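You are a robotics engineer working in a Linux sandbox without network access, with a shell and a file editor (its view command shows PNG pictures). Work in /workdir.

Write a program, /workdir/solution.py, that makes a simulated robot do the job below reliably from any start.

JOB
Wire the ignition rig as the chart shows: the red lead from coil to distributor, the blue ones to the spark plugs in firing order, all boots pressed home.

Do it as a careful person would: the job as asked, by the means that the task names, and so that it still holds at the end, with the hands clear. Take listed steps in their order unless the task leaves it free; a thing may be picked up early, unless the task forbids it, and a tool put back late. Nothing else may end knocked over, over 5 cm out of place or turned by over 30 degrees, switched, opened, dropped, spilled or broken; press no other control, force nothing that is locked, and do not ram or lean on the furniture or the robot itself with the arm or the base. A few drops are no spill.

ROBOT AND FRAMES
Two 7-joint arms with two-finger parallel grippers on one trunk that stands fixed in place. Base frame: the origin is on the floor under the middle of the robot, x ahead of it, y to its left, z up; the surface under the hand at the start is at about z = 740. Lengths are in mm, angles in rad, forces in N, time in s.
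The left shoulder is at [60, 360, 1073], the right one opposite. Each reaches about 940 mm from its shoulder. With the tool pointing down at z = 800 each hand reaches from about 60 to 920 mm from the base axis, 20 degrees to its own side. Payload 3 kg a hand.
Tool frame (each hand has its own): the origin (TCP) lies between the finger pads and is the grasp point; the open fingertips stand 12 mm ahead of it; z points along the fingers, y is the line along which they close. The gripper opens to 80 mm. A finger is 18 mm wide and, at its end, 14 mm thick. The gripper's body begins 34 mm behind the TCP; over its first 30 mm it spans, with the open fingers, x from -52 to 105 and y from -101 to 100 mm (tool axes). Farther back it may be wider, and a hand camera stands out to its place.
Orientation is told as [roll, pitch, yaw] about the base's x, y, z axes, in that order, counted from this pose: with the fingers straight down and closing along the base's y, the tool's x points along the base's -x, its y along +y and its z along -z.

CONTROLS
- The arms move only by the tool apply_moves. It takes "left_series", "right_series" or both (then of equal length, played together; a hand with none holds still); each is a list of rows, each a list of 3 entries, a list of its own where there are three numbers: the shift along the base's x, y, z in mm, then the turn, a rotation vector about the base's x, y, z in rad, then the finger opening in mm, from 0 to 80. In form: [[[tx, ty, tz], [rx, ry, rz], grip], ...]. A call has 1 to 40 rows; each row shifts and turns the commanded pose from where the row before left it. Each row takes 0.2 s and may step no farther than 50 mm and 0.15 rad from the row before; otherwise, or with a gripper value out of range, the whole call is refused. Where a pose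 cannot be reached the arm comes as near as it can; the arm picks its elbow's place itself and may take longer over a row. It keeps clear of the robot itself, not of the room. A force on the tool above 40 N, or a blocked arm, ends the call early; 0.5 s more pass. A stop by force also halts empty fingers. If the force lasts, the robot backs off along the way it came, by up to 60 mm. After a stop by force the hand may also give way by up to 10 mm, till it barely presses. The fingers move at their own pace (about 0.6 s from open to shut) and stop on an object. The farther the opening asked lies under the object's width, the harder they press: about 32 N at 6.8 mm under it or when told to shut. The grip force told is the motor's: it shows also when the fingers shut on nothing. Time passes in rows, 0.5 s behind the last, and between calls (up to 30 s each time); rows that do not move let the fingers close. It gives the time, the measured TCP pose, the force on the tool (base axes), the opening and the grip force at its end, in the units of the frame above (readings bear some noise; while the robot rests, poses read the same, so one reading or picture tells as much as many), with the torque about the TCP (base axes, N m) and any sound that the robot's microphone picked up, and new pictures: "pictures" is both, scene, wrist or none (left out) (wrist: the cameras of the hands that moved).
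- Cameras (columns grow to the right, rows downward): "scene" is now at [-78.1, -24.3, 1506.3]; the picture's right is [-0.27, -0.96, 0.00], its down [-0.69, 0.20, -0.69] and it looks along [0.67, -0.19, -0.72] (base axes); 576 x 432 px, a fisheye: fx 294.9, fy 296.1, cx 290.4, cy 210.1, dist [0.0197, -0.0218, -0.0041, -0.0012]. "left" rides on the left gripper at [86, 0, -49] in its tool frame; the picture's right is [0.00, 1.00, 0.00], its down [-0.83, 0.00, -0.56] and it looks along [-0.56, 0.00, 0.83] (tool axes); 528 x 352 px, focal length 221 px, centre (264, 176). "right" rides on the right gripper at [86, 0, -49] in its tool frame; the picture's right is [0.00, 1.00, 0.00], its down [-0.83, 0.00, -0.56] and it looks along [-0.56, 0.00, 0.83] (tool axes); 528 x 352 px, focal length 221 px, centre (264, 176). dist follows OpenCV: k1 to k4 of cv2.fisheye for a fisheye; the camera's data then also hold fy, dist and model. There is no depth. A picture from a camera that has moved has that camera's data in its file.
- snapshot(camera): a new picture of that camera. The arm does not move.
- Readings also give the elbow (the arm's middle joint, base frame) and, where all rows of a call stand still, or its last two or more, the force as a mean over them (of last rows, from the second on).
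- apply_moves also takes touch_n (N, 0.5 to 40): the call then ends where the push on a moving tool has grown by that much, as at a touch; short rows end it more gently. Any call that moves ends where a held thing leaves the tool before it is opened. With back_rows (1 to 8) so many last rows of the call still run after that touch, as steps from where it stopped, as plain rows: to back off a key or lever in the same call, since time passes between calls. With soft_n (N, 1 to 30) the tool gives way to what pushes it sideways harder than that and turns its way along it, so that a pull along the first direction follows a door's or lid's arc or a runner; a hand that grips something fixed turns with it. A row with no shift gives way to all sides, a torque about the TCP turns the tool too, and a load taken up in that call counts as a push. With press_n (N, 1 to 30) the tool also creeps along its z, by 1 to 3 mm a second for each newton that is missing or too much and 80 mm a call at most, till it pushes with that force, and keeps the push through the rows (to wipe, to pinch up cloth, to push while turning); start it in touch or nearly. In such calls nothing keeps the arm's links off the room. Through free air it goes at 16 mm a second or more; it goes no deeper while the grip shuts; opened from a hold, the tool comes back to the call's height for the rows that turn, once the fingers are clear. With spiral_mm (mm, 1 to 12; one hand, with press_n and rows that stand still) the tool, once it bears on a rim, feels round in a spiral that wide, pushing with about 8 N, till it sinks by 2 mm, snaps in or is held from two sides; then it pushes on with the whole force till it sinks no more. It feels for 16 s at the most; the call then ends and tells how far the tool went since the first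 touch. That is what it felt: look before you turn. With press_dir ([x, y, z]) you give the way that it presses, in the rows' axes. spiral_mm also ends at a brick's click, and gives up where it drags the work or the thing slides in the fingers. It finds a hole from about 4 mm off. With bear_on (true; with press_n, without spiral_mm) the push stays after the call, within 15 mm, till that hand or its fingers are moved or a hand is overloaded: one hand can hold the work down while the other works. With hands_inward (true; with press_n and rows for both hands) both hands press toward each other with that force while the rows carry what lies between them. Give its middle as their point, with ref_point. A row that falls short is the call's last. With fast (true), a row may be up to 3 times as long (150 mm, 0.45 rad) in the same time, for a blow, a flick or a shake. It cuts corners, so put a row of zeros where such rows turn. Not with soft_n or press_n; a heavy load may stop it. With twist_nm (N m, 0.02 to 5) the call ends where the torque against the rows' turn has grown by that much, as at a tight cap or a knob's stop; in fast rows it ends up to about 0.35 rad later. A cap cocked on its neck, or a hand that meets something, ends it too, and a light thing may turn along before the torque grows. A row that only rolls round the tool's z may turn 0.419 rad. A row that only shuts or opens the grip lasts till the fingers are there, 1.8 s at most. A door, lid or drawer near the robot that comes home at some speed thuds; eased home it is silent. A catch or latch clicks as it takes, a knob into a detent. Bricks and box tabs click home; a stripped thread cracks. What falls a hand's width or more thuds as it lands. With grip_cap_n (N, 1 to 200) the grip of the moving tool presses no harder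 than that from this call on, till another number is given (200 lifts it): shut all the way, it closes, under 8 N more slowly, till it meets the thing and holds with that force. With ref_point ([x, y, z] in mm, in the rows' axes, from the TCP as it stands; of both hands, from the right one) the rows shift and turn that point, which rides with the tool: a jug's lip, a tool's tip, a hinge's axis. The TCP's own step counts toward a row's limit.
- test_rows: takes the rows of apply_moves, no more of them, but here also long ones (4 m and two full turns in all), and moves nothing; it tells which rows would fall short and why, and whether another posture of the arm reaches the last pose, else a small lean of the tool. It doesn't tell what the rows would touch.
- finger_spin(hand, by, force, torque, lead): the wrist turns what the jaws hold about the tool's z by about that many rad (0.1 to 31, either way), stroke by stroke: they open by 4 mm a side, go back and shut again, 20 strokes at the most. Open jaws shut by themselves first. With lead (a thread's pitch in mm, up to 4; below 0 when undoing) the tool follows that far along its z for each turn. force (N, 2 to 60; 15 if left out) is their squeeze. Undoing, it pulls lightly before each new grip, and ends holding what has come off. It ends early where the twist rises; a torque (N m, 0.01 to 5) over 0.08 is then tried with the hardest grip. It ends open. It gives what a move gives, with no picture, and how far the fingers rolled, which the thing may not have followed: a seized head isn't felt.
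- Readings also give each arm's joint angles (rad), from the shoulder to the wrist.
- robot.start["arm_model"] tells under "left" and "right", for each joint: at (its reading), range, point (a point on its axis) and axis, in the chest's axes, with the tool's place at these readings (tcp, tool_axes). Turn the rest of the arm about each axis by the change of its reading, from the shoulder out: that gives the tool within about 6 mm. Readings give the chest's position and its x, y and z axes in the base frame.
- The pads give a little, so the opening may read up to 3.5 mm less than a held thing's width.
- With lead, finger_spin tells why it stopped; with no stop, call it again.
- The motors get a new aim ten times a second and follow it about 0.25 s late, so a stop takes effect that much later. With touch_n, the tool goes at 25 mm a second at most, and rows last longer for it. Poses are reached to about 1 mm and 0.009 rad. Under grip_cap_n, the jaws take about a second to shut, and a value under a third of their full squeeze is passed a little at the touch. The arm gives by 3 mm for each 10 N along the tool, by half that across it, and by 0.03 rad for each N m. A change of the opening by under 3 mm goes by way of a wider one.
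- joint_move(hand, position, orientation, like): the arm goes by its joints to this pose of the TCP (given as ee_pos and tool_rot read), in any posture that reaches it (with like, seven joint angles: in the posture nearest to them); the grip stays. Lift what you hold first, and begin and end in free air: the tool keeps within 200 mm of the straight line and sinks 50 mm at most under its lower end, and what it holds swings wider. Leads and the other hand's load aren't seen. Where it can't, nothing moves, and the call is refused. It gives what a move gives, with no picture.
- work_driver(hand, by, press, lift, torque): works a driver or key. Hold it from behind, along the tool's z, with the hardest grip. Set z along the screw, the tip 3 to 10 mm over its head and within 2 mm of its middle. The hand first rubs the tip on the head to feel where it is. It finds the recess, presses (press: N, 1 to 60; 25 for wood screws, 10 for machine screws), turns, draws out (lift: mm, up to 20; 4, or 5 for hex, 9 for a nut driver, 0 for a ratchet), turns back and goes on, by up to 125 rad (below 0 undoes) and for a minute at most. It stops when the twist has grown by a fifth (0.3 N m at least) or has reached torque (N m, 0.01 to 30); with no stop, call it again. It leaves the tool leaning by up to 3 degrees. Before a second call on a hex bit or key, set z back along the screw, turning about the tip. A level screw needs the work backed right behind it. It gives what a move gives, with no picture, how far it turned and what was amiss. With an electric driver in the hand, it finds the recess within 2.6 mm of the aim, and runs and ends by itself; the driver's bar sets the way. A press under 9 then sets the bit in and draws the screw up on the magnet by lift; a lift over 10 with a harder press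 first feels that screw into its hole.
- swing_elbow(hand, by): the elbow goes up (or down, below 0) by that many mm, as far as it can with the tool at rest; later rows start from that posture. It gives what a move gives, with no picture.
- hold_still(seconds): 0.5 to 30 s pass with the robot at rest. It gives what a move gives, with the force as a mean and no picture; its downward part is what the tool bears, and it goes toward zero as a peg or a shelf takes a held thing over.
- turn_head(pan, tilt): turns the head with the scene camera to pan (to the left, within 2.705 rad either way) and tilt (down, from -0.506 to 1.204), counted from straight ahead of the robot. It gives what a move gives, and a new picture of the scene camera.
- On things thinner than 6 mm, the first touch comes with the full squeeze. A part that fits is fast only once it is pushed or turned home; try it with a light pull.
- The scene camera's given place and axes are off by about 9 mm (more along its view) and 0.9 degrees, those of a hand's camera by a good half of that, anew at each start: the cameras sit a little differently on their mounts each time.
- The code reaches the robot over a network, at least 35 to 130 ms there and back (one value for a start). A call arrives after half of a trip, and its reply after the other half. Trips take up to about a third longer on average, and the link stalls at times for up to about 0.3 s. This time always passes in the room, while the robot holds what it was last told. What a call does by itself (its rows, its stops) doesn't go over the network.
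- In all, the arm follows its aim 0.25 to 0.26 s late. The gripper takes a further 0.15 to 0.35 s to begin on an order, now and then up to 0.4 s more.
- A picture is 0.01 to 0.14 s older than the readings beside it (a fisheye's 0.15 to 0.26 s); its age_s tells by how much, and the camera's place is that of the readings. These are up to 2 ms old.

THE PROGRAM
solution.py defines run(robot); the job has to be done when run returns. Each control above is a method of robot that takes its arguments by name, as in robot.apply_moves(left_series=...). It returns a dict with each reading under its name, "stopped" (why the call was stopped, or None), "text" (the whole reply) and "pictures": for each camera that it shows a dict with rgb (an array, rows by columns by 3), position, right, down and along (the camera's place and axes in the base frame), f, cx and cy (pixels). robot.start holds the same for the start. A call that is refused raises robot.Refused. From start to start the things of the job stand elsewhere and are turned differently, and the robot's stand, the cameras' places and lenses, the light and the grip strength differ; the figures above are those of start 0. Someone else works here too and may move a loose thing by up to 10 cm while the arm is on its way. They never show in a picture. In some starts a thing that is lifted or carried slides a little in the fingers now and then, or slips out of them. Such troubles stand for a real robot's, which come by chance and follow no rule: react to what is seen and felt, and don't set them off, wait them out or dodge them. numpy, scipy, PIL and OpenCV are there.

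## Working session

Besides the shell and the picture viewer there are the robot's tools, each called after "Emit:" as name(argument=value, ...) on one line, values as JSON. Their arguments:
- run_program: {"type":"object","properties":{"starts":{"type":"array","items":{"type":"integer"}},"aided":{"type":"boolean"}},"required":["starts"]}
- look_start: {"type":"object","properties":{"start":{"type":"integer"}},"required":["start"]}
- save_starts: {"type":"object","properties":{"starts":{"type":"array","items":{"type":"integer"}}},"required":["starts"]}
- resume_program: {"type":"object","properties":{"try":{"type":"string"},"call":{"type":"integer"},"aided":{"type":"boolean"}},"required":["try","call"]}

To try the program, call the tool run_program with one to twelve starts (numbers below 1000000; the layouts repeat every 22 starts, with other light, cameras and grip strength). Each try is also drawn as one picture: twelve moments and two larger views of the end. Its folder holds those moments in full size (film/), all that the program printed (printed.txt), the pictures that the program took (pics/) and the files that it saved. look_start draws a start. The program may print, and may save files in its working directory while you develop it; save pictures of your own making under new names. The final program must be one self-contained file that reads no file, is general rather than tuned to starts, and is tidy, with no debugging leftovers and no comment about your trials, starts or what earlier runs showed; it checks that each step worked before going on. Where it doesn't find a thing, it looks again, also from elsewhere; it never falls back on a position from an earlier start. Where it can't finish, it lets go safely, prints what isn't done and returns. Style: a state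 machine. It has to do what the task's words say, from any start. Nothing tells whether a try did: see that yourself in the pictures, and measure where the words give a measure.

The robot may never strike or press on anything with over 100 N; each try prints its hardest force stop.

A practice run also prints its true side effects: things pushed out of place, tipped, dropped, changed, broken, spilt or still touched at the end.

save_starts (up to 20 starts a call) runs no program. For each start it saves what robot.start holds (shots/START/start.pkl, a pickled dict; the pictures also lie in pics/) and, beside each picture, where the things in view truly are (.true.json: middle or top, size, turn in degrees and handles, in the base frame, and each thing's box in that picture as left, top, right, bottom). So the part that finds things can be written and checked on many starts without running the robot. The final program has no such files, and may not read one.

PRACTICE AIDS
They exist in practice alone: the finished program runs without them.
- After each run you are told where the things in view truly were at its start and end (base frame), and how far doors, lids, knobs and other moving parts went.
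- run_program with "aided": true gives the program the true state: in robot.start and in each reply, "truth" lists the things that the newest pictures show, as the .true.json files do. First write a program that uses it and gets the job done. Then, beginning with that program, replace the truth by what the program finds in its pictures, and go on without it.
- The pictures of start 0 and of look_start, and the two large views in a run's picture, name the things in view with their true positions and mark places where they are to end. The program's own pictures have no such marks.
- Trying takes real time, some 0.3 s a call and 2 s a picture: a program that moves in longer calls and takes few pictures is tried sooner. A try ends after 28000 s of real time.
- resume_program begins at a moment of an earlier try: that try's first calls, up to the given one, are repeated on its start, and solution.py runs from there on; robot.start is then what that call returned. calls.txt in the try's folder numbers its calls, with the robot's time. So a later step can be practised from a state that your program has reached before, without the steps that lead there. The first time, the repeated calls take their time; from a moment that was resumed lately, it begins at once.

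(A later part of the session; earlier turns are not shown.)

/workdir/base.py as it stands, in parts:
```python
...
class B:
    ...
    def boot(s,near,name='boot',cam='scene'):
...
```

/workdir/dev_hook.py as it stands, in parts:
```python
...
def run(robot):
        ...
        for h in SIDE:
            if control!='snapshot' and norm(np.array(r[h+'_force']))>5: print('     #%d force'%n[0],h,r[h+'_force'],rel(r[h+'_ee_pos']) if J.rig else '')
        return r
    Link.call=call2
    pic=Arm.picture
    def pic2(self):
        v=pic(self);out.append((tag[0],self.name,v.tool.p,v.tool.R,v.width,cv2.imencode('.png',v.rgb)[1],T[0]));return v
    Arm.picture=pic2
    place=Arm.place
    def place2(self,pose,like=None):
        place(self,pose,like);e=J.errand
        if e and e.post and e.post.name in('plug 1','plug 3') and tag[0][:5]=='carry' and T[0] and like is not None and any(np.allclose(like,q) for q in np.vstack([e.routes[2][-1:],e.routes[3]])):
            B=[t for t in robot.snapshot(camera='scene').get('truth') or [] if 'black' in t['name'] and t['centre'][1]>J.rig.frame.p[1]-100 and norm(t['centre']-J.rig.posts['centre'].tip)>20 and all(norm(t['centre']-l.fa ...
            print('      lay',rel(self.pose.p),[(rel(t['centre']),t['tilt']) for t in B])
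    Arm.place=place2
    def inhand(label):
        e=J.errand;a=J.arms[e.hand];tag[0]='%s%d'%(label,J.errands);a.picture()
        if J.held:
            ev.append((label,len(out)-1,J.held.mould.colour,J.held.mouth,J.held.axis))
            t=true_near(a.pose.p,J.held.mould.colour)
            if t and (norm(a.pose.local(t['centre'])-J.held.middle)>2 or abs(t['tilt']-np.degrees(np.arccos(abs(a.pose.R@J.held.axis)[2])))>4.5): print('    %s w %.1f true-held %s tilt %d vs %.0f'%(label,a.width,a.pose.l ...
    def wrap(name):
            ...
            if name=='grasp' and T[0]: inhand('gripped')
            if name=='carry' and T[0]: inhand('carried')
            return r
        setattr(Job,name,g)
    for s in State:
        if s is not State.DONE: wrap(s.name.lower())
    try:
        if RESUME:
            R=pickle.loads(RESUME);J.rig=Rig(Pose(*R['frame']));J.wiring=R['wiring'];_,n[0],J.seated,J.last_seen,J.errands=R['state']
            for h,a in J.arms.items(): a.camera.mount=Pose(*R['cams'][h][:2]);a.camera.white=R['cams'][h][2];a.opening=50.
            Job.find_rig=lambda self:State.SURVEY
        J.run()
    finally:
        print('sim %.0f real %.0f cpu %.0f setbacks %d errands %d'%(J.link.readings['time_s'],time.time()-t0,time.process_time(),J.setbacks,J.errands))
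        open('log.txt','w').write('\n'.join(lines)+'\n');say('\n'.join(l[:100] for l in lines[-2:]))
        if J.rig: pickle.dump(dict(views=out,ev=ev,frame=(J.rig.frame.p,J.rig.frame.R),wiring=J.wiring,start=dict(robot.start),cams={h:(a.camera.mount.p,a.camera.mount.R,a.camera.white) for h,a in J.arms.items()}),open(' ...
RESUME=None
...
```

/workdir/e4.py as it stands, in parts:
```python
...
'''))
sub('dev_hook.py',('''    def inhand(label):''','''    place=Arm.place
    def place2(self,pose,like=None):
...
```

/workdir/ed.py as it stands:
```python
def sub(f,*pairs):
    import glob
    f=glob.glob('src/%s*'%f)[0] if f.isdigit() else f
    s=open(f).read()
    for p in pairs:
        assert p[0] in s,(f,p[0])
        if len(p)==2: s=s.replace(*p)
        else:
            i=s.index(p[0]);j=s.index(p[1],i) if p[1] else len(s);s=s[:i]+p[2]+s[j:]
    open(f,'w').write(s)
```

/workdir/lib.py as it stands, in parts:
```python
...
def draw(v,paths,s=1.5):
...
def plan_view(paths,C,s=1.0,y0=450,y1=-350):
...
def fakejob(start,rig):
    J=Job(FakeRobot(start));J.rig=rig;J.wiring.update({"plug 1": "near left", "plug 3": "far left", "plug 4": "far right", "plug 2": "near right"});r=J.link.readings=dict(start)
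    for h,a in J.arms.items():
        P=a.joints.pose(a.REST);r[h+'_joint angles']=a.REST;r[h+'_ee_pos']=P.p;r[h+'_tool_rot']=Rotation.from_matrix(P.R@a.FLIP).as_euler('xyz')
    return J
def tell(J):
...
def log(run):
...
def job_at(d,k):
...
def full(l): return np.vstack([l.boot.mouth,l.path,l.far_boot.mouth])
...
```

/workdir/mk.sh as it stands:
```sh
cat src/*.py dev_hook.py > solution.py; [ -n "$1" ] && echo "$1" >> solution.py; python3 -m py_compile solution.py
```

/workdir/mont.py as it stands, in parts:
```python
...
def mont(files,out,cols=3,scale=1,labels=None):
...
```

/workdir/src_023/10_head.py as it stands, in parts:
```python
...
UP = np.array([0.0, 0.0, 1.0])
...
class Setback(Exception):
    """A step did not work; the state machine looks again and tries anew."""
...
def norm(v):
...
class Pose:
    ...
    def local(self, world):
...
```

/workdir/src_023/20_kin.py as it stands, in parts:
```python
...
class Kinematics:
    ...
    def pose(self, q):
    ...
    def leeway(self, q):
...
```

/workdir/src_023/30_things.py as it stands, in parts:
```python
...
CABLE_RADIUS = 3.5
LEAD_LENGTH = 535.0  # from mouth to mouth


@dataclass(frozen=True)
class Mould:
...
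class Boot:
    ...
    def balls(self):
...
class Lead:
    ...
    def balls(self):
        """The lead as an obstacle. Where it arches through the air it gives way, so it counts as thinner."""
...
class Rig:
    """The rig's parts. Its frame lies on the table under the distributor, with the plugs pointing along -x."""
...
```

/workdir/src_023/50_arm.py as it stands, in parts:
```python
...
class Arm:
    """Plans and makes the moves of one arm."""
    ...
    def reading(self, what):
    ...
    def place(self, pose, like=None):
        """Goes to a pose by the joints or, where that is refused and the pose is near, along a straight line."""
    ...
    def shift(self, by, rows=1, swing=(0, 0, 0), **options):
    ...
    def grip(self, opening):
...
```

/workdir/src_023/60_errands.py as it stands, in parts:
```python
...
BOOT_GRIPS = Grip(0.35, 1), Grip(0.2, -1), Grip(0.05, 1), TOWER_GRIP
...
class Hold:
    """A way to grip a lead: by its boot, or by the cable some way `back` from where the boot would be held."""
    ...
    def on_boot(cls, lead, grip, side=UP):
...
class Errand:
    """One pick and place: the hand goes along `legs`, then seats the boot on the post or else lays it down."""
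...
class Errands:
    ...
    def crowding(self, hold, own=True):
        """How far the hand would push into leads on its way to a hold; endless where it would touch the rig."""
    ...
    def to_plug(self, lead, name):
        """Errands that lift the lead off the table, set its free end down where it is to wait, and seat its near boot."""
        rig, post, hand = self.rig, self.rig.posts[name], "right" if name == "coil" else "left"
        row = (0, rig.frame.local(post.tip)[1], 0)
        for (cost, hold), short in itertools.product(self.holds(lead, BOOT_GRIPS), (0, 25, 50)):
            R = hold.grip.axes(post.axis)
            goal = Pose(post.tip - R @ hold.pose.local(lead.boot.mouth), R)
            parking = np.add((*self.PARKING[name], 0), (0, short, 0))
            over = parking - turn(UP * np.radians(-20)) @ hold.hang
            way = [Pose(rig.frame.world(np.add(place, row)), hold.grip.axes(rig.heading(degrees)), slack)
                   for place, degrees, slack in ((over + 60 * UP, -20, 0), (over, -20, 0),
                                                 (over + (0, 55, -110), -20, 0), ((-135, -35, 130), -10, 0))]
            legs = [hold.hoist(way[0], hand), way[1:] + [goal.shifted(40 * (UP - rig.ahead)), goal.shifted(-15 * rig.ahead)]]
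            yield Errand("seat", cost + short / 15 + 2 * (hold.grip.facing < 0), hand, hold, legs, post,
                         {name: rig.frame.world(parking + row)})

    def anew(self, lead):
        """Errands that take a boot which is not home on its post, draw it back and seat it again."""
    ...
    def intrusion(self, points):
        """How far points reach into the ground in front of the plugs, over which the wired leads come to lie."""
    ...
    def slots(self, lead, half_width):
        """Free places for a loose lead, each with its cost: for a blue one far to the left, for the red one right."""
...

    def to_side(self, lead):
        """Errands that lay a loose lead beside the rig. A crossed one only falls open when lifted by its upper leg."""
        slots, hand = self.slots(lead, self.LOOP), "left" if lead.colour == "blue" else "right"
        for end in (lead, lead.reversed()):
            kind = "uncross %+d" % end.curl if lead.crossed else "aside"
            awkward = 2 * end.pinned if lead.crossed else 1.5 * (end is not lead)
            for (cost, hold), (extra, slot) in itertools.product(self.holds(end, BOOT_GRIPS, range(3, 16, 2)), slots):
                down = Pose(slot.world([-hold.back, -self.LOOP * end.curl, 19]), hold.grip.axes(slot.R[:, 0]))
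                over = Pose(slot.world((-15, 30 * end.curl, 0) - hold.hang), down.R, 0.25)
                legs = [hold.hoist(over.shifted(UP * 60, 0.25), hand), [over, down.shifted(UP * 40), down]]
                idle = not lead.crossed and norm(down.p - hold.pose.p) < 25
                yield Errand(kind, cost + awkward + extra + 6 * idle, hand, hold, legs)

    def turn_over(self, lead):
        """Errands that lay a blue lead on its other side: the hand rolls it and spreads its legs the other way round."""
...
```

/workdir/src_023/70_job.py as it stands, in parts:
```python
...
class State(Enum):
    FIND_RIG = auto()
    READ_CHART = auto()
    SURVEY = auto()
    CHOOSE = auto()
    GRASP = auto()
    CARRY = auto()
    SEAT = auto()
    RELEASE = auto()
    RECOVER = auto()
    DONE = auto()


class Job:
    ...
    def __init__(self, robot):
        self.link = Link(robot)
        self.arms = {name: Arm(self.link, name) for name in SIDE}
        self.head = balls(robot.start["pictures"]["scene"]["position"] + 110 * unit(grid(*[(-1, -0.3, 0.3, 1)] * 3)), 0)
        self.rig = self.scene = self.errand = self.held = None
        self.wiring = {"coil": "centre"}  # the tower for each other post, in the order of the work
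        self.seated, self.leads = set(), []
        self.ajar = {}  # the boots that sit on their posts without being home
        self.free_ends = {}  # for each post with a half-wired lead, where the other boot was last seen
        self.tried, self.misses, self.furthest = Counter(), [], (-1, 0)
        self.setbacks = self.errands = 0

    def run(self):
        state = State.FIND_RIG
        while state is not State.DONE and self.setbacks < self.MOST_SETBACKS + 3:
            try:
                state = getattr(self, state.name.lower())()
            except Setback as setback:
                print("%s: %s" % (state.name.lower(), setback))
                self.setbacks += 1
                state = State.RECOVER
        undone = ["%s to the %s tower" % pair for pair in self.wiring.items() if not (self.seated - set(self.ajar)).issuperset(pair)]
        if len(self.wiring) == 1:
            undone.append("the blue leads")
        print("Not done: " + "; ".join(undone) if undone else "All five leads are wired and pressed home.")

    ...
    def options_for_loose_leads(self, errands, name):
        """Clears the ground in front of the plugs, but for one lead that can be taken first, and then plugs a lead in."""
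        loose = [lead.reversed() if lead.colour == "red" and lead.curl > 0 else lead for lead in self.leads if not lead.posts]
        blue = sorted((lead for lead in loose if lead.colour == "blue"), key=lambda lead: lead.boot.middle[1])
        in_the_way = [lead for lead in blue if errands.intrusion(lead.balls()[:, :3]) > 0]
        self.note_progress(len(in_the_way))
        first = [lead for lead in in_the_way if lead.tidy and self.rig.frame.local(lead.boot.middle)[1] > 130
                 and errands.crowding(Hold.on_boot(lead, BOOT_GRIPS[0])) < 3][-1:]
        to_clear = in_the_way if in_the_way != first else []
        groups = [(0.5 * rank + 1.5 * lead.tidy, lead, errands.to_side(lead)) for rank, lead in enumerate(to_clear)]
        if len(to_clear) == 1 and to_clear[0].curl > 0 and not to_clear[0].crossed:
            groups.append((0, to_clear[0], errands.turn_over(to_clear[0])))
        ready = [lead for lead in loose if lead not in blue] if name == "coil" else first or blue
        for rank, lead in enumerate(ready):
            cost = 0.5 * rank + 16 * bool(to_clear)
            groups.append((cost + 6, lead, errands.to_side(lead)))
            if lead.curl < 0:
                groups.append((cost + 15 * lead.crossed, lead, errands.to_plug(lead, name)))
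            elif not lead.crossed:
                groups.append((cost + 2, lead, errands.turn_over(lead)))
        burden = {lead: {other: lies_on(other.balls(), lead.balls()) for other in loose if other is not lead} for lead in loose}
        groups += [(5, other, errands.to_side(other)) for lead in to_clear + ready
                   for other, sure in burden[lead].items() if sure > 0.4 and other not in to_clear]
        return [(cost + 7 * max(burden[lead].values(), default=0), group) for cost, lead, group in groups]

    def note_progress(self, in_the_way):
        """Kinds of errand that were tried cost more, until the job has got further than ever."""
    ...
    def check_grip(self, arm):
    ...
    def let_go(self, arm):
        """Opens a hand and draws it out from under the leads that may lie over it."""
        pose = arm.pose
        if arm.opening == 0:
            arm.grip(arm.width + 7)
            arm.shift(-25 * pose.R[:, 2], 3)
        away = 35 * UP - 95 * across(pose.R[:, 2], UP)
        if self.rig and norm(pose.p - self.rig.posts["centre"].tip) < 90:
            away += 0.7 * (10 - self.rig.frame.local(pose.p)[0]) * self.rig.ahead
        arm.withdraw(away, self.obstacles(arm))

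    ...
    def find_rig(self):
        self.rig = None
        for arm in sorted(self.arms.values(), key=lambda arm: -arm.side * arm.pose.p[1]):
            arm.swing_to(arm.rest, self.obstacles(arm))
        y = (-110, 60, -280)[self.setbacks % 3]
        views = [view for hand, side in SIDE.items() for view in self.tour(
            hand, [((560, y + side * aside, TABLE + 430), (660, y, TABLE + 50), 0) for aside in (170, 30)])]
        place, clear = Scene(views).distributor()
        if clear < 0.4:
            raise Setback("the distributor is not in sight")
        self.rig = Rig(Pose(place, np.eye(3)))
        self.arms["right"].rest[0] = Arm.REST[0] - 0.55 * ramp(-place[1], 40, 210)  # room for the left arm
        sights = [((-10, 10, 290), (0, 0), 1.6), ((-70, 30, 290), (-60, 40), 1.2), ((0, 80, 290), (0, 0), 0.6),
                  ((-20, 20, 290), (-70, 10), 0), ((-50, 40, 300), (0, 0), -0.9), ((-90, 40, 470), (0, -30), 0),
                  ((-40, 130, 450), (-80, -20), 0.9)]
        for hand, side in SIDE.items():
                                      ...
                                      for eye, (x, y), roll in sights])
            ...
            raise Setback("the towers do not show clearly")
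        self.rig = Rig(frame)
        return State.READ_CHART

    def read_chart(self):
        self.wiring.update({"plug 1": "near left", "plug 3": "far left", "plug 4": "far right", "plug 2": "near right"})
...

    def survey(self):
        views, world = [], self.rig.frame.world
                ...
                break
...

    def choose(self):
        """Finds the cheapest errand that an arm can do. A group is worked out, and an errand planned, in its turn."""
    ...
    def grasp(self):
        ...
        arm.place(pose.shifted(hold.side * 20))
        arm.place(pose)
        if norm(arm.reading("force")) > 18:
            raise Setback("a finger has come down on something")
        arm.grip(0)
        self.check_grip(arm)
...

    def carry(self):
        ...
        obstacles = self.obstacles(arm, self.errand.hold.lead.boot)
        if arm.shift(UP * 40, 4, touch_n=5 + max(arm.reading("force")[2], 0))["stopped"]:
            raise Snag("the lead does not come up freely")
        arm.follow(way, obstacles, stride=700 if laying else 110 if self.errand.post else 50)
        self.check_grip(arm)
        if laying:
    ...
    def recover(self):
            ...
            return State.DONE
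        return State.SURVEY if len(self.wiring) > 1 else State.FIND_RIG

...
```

```bash
cd /workdir && export OMP_NUM_THREADS=1 && cat > t.py <<'EOF'
from lib import *
ims=[]
for s,k in ((13,2),(13,4),(13,13),(6,4),(6,8),(11,8),(19,6),(7,10)):
    d=log('023_start%d'%s);im=plan_view([full(l) for l in d['L'][k]],d['C'],.72,720,-250);cv2.putText(im,'%d/%d'%(s,k),(600,340),0,.6,(255,255,255));ims.append(im)
mont(ims,'v/a.png',2)
for f in sorted(glob.glob('runs/023_start*')):
    d=log(f[5:])
    print(f[9:],[ (n,[(l.path-d['C'])[l.path[:,1].argmax()].round().tolist() for k in sorted(d['L']) for l in d['L'][k] if l.posts=={n}][:1]) for n in ('plug 2','plug 3')])
EOF
python3 t.py
```

```text
start0 [('plug 2', [[-246.0, 292.0, 10.0]]), ('plug 3', [[-250.0, 240.0, 14.0]])]
start1 [('plug 2', [[-252.0, 293.0, 9.0]]), ('plug 3', [[-252.0, 249.0, 12.0]])]
start10 [('plug 2', [[-252.0, 292.0, 9.0]]), ('plug 3', [[-246.0, 249.0, 14.0]])]
start11 [('plug 2', [[-251.0, 292.0, 11.0]]), ('plug 3', [[-248.0, 242.0, 15.0]])]
start13 [('plug 2', [[-248.0, 291.0, 14.0]]), ('plug 3', [])]
start14 [('plug 2', [[-251.0, 292.0, 9.0]]), ('plug 3', [[-251.0, 250.0, 15.0]])]
start18 [('plug 2', [[-248.0, 288.0, 10.0]]), ('plug 3', [[-248.0, 243.0, 14.0]])]
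start19 [('plug 2', [[-247.0, 293.0, 11.0]]), ('plug 3', [[-230.0, 260.0, 16.0]])]
start21 [('plug 2', [[-245.0, 293.0, 10.0]]), ('plug 3', [[-246.0, 247.0, 15.0]])]
start6 [('plug 2', [[-246.0, 292.0, 11.0]]), ('plug 3', [[-252.0, 246.0, 14.0]])]
start7 [('plug 2', [[-252.0, 292.0, 9.0]]), ('plug 3', [[-253.0, 246.0, 14.0]])]
start8 [('plug 2', [[-247.0, 291.0, 13.0]]), ('plug 3', [[-259.0, 233.0, 16.0]])]
```

View /workdir/v/a.png

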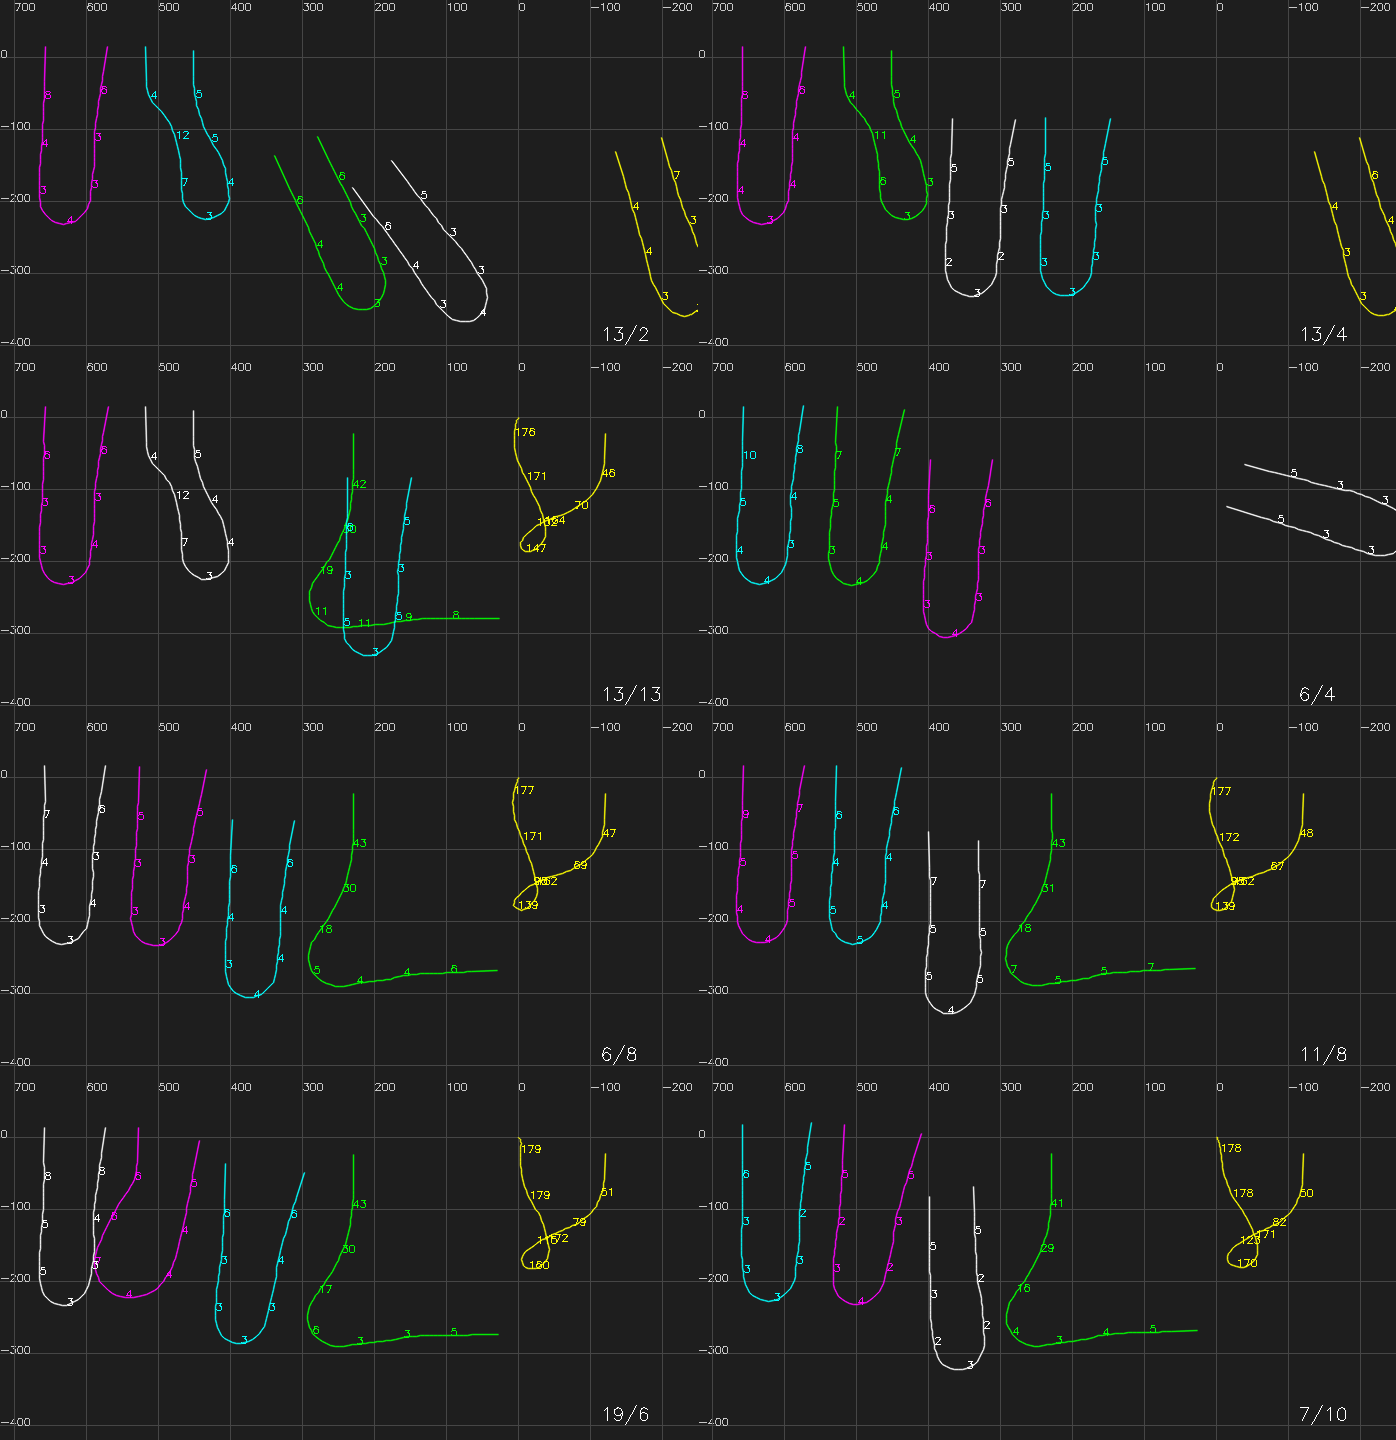

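```bash
cd /workdir && export OMP_NUM_THREADS=1 && sed -n '/^  S5 /,/^E10/p' runs/023_start10/log.txt | cut -c1-150; sed -n '/^  S2 /,/^E7/p' runs/023_start21/log.txt | cut -c1-150; cat > t.py <<'EOF'
from lib import *
d=log('023_start10');ims=[]
for k in (5,6,7,8):
    v=d['tag']('survey%d'%k)[8];ims.append(draw(v,[full(l) for l in d['L'][k] if l.colour=='red'],1.3))
for t in ('grasp7','grasp8'):
    ims.append(draw(d['tag'](t)[-1],[],1.3))
mont(ims,'v/a.png',2)
EOF
python3 t.py
```

```text
  S5 #298 t462 views 9 cpu 5 r -96,-196,9@9--106,-223,9@-28XL | b -110,258,8@0--97,174,9@-9R | b -10,528,8@0--1,436,9@-12R | b -83,397,8@-1--80,305,9@
E6 uncross -1  right grip 0.05 back 34 cost 4.9 from [-138, -207, 13] to [-81, -234, 19] cpu 1
     #328 force right [-2.8, 0.8, 15.9] [-137, -207, 19]
     #329 force right [-0.5, 1.1, 12.4] [-137, -207, 19]
     #348 joint_move heard=thud stopped=None
  S6 #348 t536 views 9 cpu 5 r -11,-275,11@-51--33,-296,10@-41R | b -10,657,10@-0--3,573,9@-9R | b -109,257,8@0--97,173,9@-8R | b -10,528,8@-2--1,435,
E7 seat coil right grip 0.35 back 0 cost 8.2 from [-12, -273, 19] to [-74, -121, 53] cpu 1
     #378 joint_move heard=None stopped=stopped (right hand): the force on the tool passed its limit at 40 N (
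grasp: stopped (right hand): the force on the tool passed its limit at 40 N (the readings are from after the stop); the commanded pose is now the meas
  S7 #382 t588 views 9 cpu 4 r -10,-275,11@-54--33,-297,9@-41R | b -9,528,8@0--1,436,9@-11R | b -84,397,8@-1--81,305,9@-12R | b -109,258,8@-0--97,174,
E8 seat coil right grip 0.35 back 0 cost 10.7 from [-11, -274, 19] to [-74, -121, 53] cpu 1
     #412 force right [6.5, 7.8, 17.4] [-8, -268, 27]
grasp: the right hand is caught on something
  S8 #418 t643 views 9 cpu 5 r -9,-274,9@-53--39,-301,10@-43R | b -10,528,8@0--1,436,9@-10R | b -110,258,8@0--97,174,9@-9R | b -84,397,8@-1--80,306,9@
E9 seat coil right grip 0.35 back 0 cost 6.0 from [-10, -272, 17] to [-73, -121, 53] cpu 1
  S9 #471 t722 views 9 cpu 5 r coil--195,-289,9@-69R | b -10,528,8@-1--1,436,9@-12R | b -9,658,10@-1--2,573,9@-10R | b -109,258,8@-0--97,173,9@-8R | b
E10 seat centre right grip 0.72 back 0 cost 0.0 from [-196, -287, 17] to [0, -7, 149] cpu 1
  S2 #157 t255 views 9 cpu 4 r -98,-231,10@-46--89,-210,10@-6XR | b -9,528,9@0--4,435,9@-12R | b -8,658,12@1-7,572,10@-6R | b -84,384,9@-15--94,318,8@
E3 uncross +1  right grip 0.05 back 46 cost 3.1 from [-136, -200, 17] to [-115, -303, 19] cpu 1
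  S3 #208 t328 views 9 cpu 4 r -73,-328,11@-41--67,-311,10@11XL | b -10,528,9@-1--4,435,10@-12R | b -95,-9,9@18--71,-62,10@24R | b -7,658,12@1-7,572,1
E4 aside  left grip -0.20 back 0 cost 6.9 from [-95, -9, 17] to [-110, 268, 19] cpu 1
  S4 #262 t406 views 9 cpu 4 r -72,-327,12@-54--67,-313,10@14XL | b -9,528,9@-0--4,435,9@-12R | b -84,384,9@-16--95,318,9@-15R | b -110,268,9@-0--89,1
E5 uncross -1  right grip 0.05 back 34 cost 4.9 from [-100, -310, 14] to [-81, -234, 19] cpu 1
     #292 force right [-2.3, -0.2, 14.6] [-99, -310, 20]
     #293 force right [1.2, 4.5, 15.1] [-98, -308, 20]
     #305 force right [-2.6, 0.4, 4.8] [-81, -234, 21]
  S5 #312 t477 views 9 cpu 5 r -53,-283,10@-18--45,-249,10@-29L | b -9,527,10@-0--4,435,10@-12R | b -84,384,9@-15--95,318,9@-15R | b -109,268,9@-0--89
E6 seat coil right grip 0.35 back 0 cost 5.4 from [-47, -248, 17] to [-73, -121, 53] cpu 0
     #342 force right [1.1, 3.7, 4.9] [-47, -247, 20]
  S6 #366 t555 views 9 cpu 4 r coil--174,-283,10@-62R | b -8,657,13@3-7,572,10@-6R | b -9,528,9@-0--4,435,9@-13R | b -85,384,9@-15--95,318,9@-15R | b 
E7 seat centre right grip 0.72 back 0 cost 0.0 from [-175, -281, 18] to [0, -7, 149] cpu 0
```

View /workdir/v/a.png

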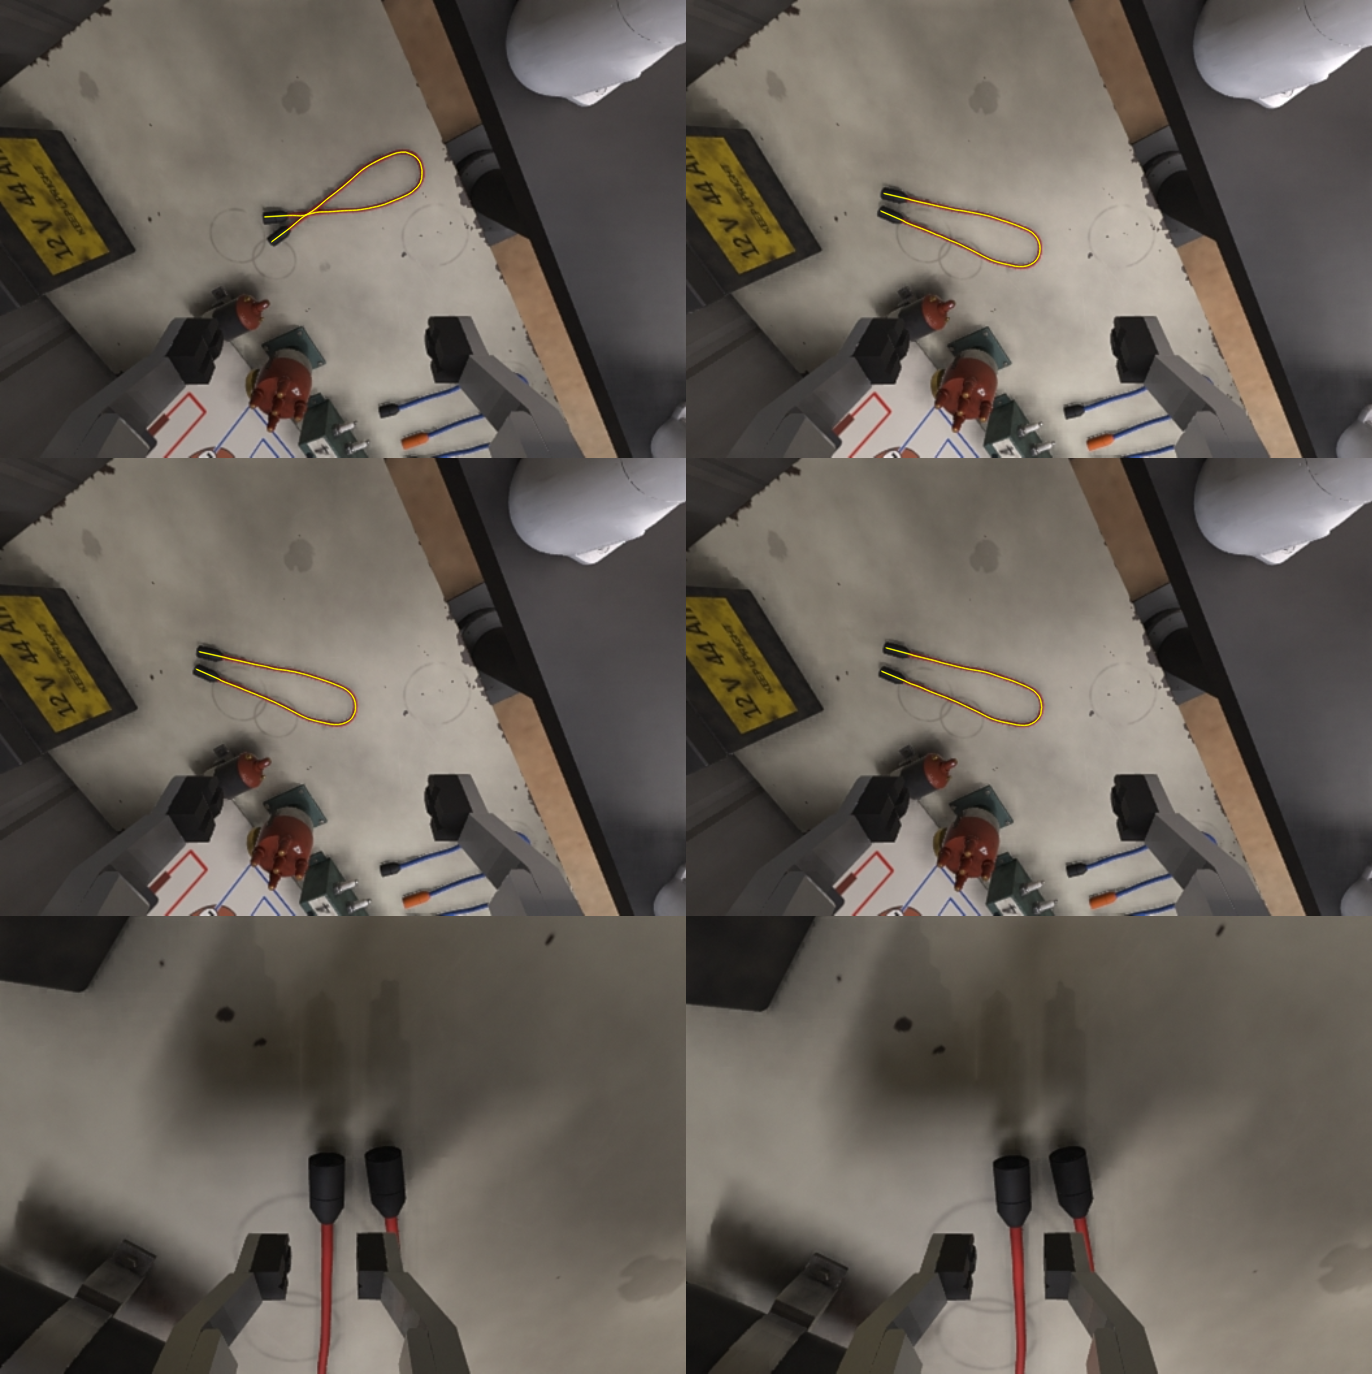

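```bash
cd /workdir && export OMP_NUM_THREADS=1 && python3 - <<'EOF'
from ed import sub
sub('70',
('''    READ_CHART = auto()
''',''),
('''        self.wiring = {"coil": "centre"}  # the tower for each other post, in the order of the work
''',''),
('''    def read_chart(self):''','''    def survey(self):''',''),
('''        self.rig = Rig(frame)
        return State.READ_CHART''','''        self.rig, self.calibrated = Rig(frame), True
        return State.SURVEY'''),
('''        self.seated, self.leads = set(), []
''','''        self.calibrated, self.seated, self.leads = False, set(), []
'''),
('''        if len(self.wiring) == 1:
            undone.append("the blue leads")
''',''),
('len(self.wiring) > 1','self.calibrated'),
('self.wiring','WIRING'),
('''        in_the_way = [lead''','''            groups.append((cost + 6,''','''        intrusion = {lead: max(errands.intrusion(lead.balls()[:, :3]), 0) for lead in blue}
        in_the_way = [lead for lead in blue if intrusion[lead]]
        self.note_progress(len(in_the_way))
        first = [lead for lead in in_the_way if lead.tidy and self.rig.frame.local(lead.boot.middle)[1] > 130
                 and errands.crowding(Hold.on_boot(lead, BOOT_GRIPS[0])) < 3][:1]
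        hindrance = min(sum(intrusion[lead] for lead in blue if lead not in first) / 2, 16)
        to_clear = in_the_way if hindrance else []
        groups = [(0.5 * rank + 1.5 * lead.tidy, lead, errands.to_side(lead)) for rank, lead in enumerate(to_clear)]
        groups += [(4, lead, errands.to_side(lead)) for lead in blue if to_clear and not intrusion[lead] and errands.sprawls(lead)]
        if len(to_clear) == 1 and to_clear[0].curl > 0 and not to_clear[0].crossed:
            groups.append((0, to_clear[0], errands.turn_over(to_clear[0])))
        ready = [lead for lead in loose if lead not in blue] if name == "coil" else first or blue
        for rank, lead in enumerate(ready):
            cost = 0.5 * rank + hindrance
'''),
('''        arm.place(pose)
        if norm(arm.reading("force")) > 18:
            raise Setback("a finger has come down on something")
''','''        arm.shift(pose.p - arm.pose.p, 4, touch_n=10)
        if norm(pose.p - arm.pose.p) > 8:
            raise Setback("a finger has come down on something")
'''),
('''        if arm.shift(UP * 40, 4, touch_n=5 + max(arm.reading("force")[2], 0))["stopped"]:
''','''        if arm.shift(UP * 40, 4, touch_n=5 + max(arm.reading("force")[2], 0))["stopped"]:
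            self.check_grip(arm)
            self.misses += [self.errand.hold.pose.p] * 2
'''),
('arm.grip(arm.width + 7)','arm.grip(max(arm.width + 7, 21))'),
)
sub('30',('''LEAD_LENGTH = 535.0  # from mouth to mouth
''','''LEAD_LENGTH = 535.0  # from mouth to mouth
# The chart: the coil feeds the centre tower, and the others follow clockwise in the firing order 1-3-4-2.
WIRING = {"coil": "centre", "plug 1": "near left", "plug 3": "far left", "plug 4": "far right", "plug 2": "near right"}
'''))
sub('60',('''Errand("seat", cost + short / 15''','''Errand("seat", 1.5 * cost + short / 15'''),
('''    def to_side(self, lead):''','''    def sprawls(self, lead):
        """Whether a blue lead would leave much more room for the others if it were laid aside anew."""
        return self.slots(lead, self.LOOP)[0][1].p[1] - lead.path[:, 1].min() > self.LOOP + 25

    def to_side(self, lead):'''))
sub('dev_hook.py',('J.wiring=R[\'wiring\'];','J.calibrated=True;'),('wiring=J.wiring,',''))
sub('lib.py',('''J.wiring.update({"plug 1": "near left", "plug 3": "far left", "plug 4": "far right", "plug 2": "near right"});''',''))
EOF
cat > t12.py <<'EOF'
from lib import *
run=sys.argv[1]
for a in sys.argv[2:]:
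    s,k=map(int,a.split(':'))
    d=log('%s_start%d'%(run,s));J=job_at(d,k);print(s,k,end=' ')
    J.seated=set().union(*(l.posts for l in J.leads));t=time.time()
    try: J.choose();print('%.0fs lee %.2f'%(time.time()-t,J.arms[J.errand.hand].joints.leeway(np.vstack(J.errand.routes)).min()),end=' ');tell(J)
    except Setback as x: print(x)
EOF
python3 t12.py 023 13:0 13:1 13:2 13:3 13:4 13:8 13:12 10:5 10:6 21:5 6:4 11:4 7:3 7:4 14:6; grep -n "touch_n" runs/023_start13/calls.txt | sed -n '14,15p' | cut -c1-400
```

```text
13 0 3s lee 0.73 aside  left -0.2 0.0 0.9 [-129.    8.   16.] [-11. 658.  19.]
13 1 1s lee 0.38 aside  left 0.35 0.0 2.8 [-92.  99.  16.] [-11. 452.  19.]
13 2 1s lee 0.28 aside  left 0.35 0.0 1.4 [ -9. 517.  18.] [-36. 518.  19.]
13 3 1s lee 0.15 seat coil right 0.35 0.0 0.0 [-150. -141.   17.] [ -73. -121.   53.]
13 4 1s lee 0.15 seat coil right 0.35 0.0 0.0 [-150. -142.   17.] [ -73. -121.   53.]
13 8 1s lee 0.37 seat plug 2 left 0.35 0.0 0.0 [-108.  237.   16.] [-90. 228.  53.]
13 12 1s lee 0.43 seat plug 2 left 0.35 0.0 0.0 [-109.  238.   16.] [-90. 228.  53.]
10 5 1s lee 0.30 uncross -1  right 0.05 34.0 4.9 [-138. -207.   13.] [ -81. -234.   19.]
10 6 1s lee 0.50 aside  right 0.05 34.0 2.9 [ -32. -247.   16.] [ -81. -234.   19.]
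21 5 1s lee 0.44 seat coil right 0.35 0.0 8.1 [ -47. -248.   17.] [ -73. -121.   53.]
6 4 2s lee 0.30 aside  left 0.35 0.0 6.6 [-131.  -39.   16.] [-110.  238.   19.]
11 4 1s lee 0.43 aside  left 0.05 55.0 8.7 [-122.  202.   14.] [-165.  288.   19.]
7 3 1s lee 0.79 aside  left -0.05 43.0 8.5 [-103.  130.   13.] [-153.  288.   19.]
7 4 1s lee 0.70 aside  left 0.05 43.0 8.7 [-152.  291.   13.] [-153.  258.   19.]
14 6 1s lee 0.61 aside  left 0.35 0.0 6.0 [-118.  216.   16.] [-110.  252.   19.]
```

```bash
cd /workdir && python3 - <<'EOF'
from ed import sub
sub('dev_hook.py',('    place=Arm.place\n','    def inhand(label):',''),('>2 or abs','>3 or abs'),('>4.5): print','>9): print'))
EOF
cat > sh.sh <<'EOF'
# usage: sh sh.sh RUN : compact logs
for f in runs/$1_start*; do echo "== ${f##*start}"; grep -v "^  S\|^rig\|^sim\|^All\|^view left" $f/log.txt | sed -e 's/ cpu .*//' -e 's/ from \[.*//' -e 's/grip //' -e 's/ back 0//' -e 's/ cost 0\.[0-9]//' -e 's/ cost / c/' -e 's/seat //' -e 's/ left 0.35//' -e 's/ \(left\|right\) 0.72//' -e 's/ right 0.35/ R/' -e 's/; the comm.*//' -e 's/heard=None stopped=stopped//' | tr '\n' ';' | sed 's/  */ /g'; echo; done
EOF
sh mk.sh "LIMITS=8,26" && rm -rf src_024 && cp -r src src_024
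```

```text
(no output)
```

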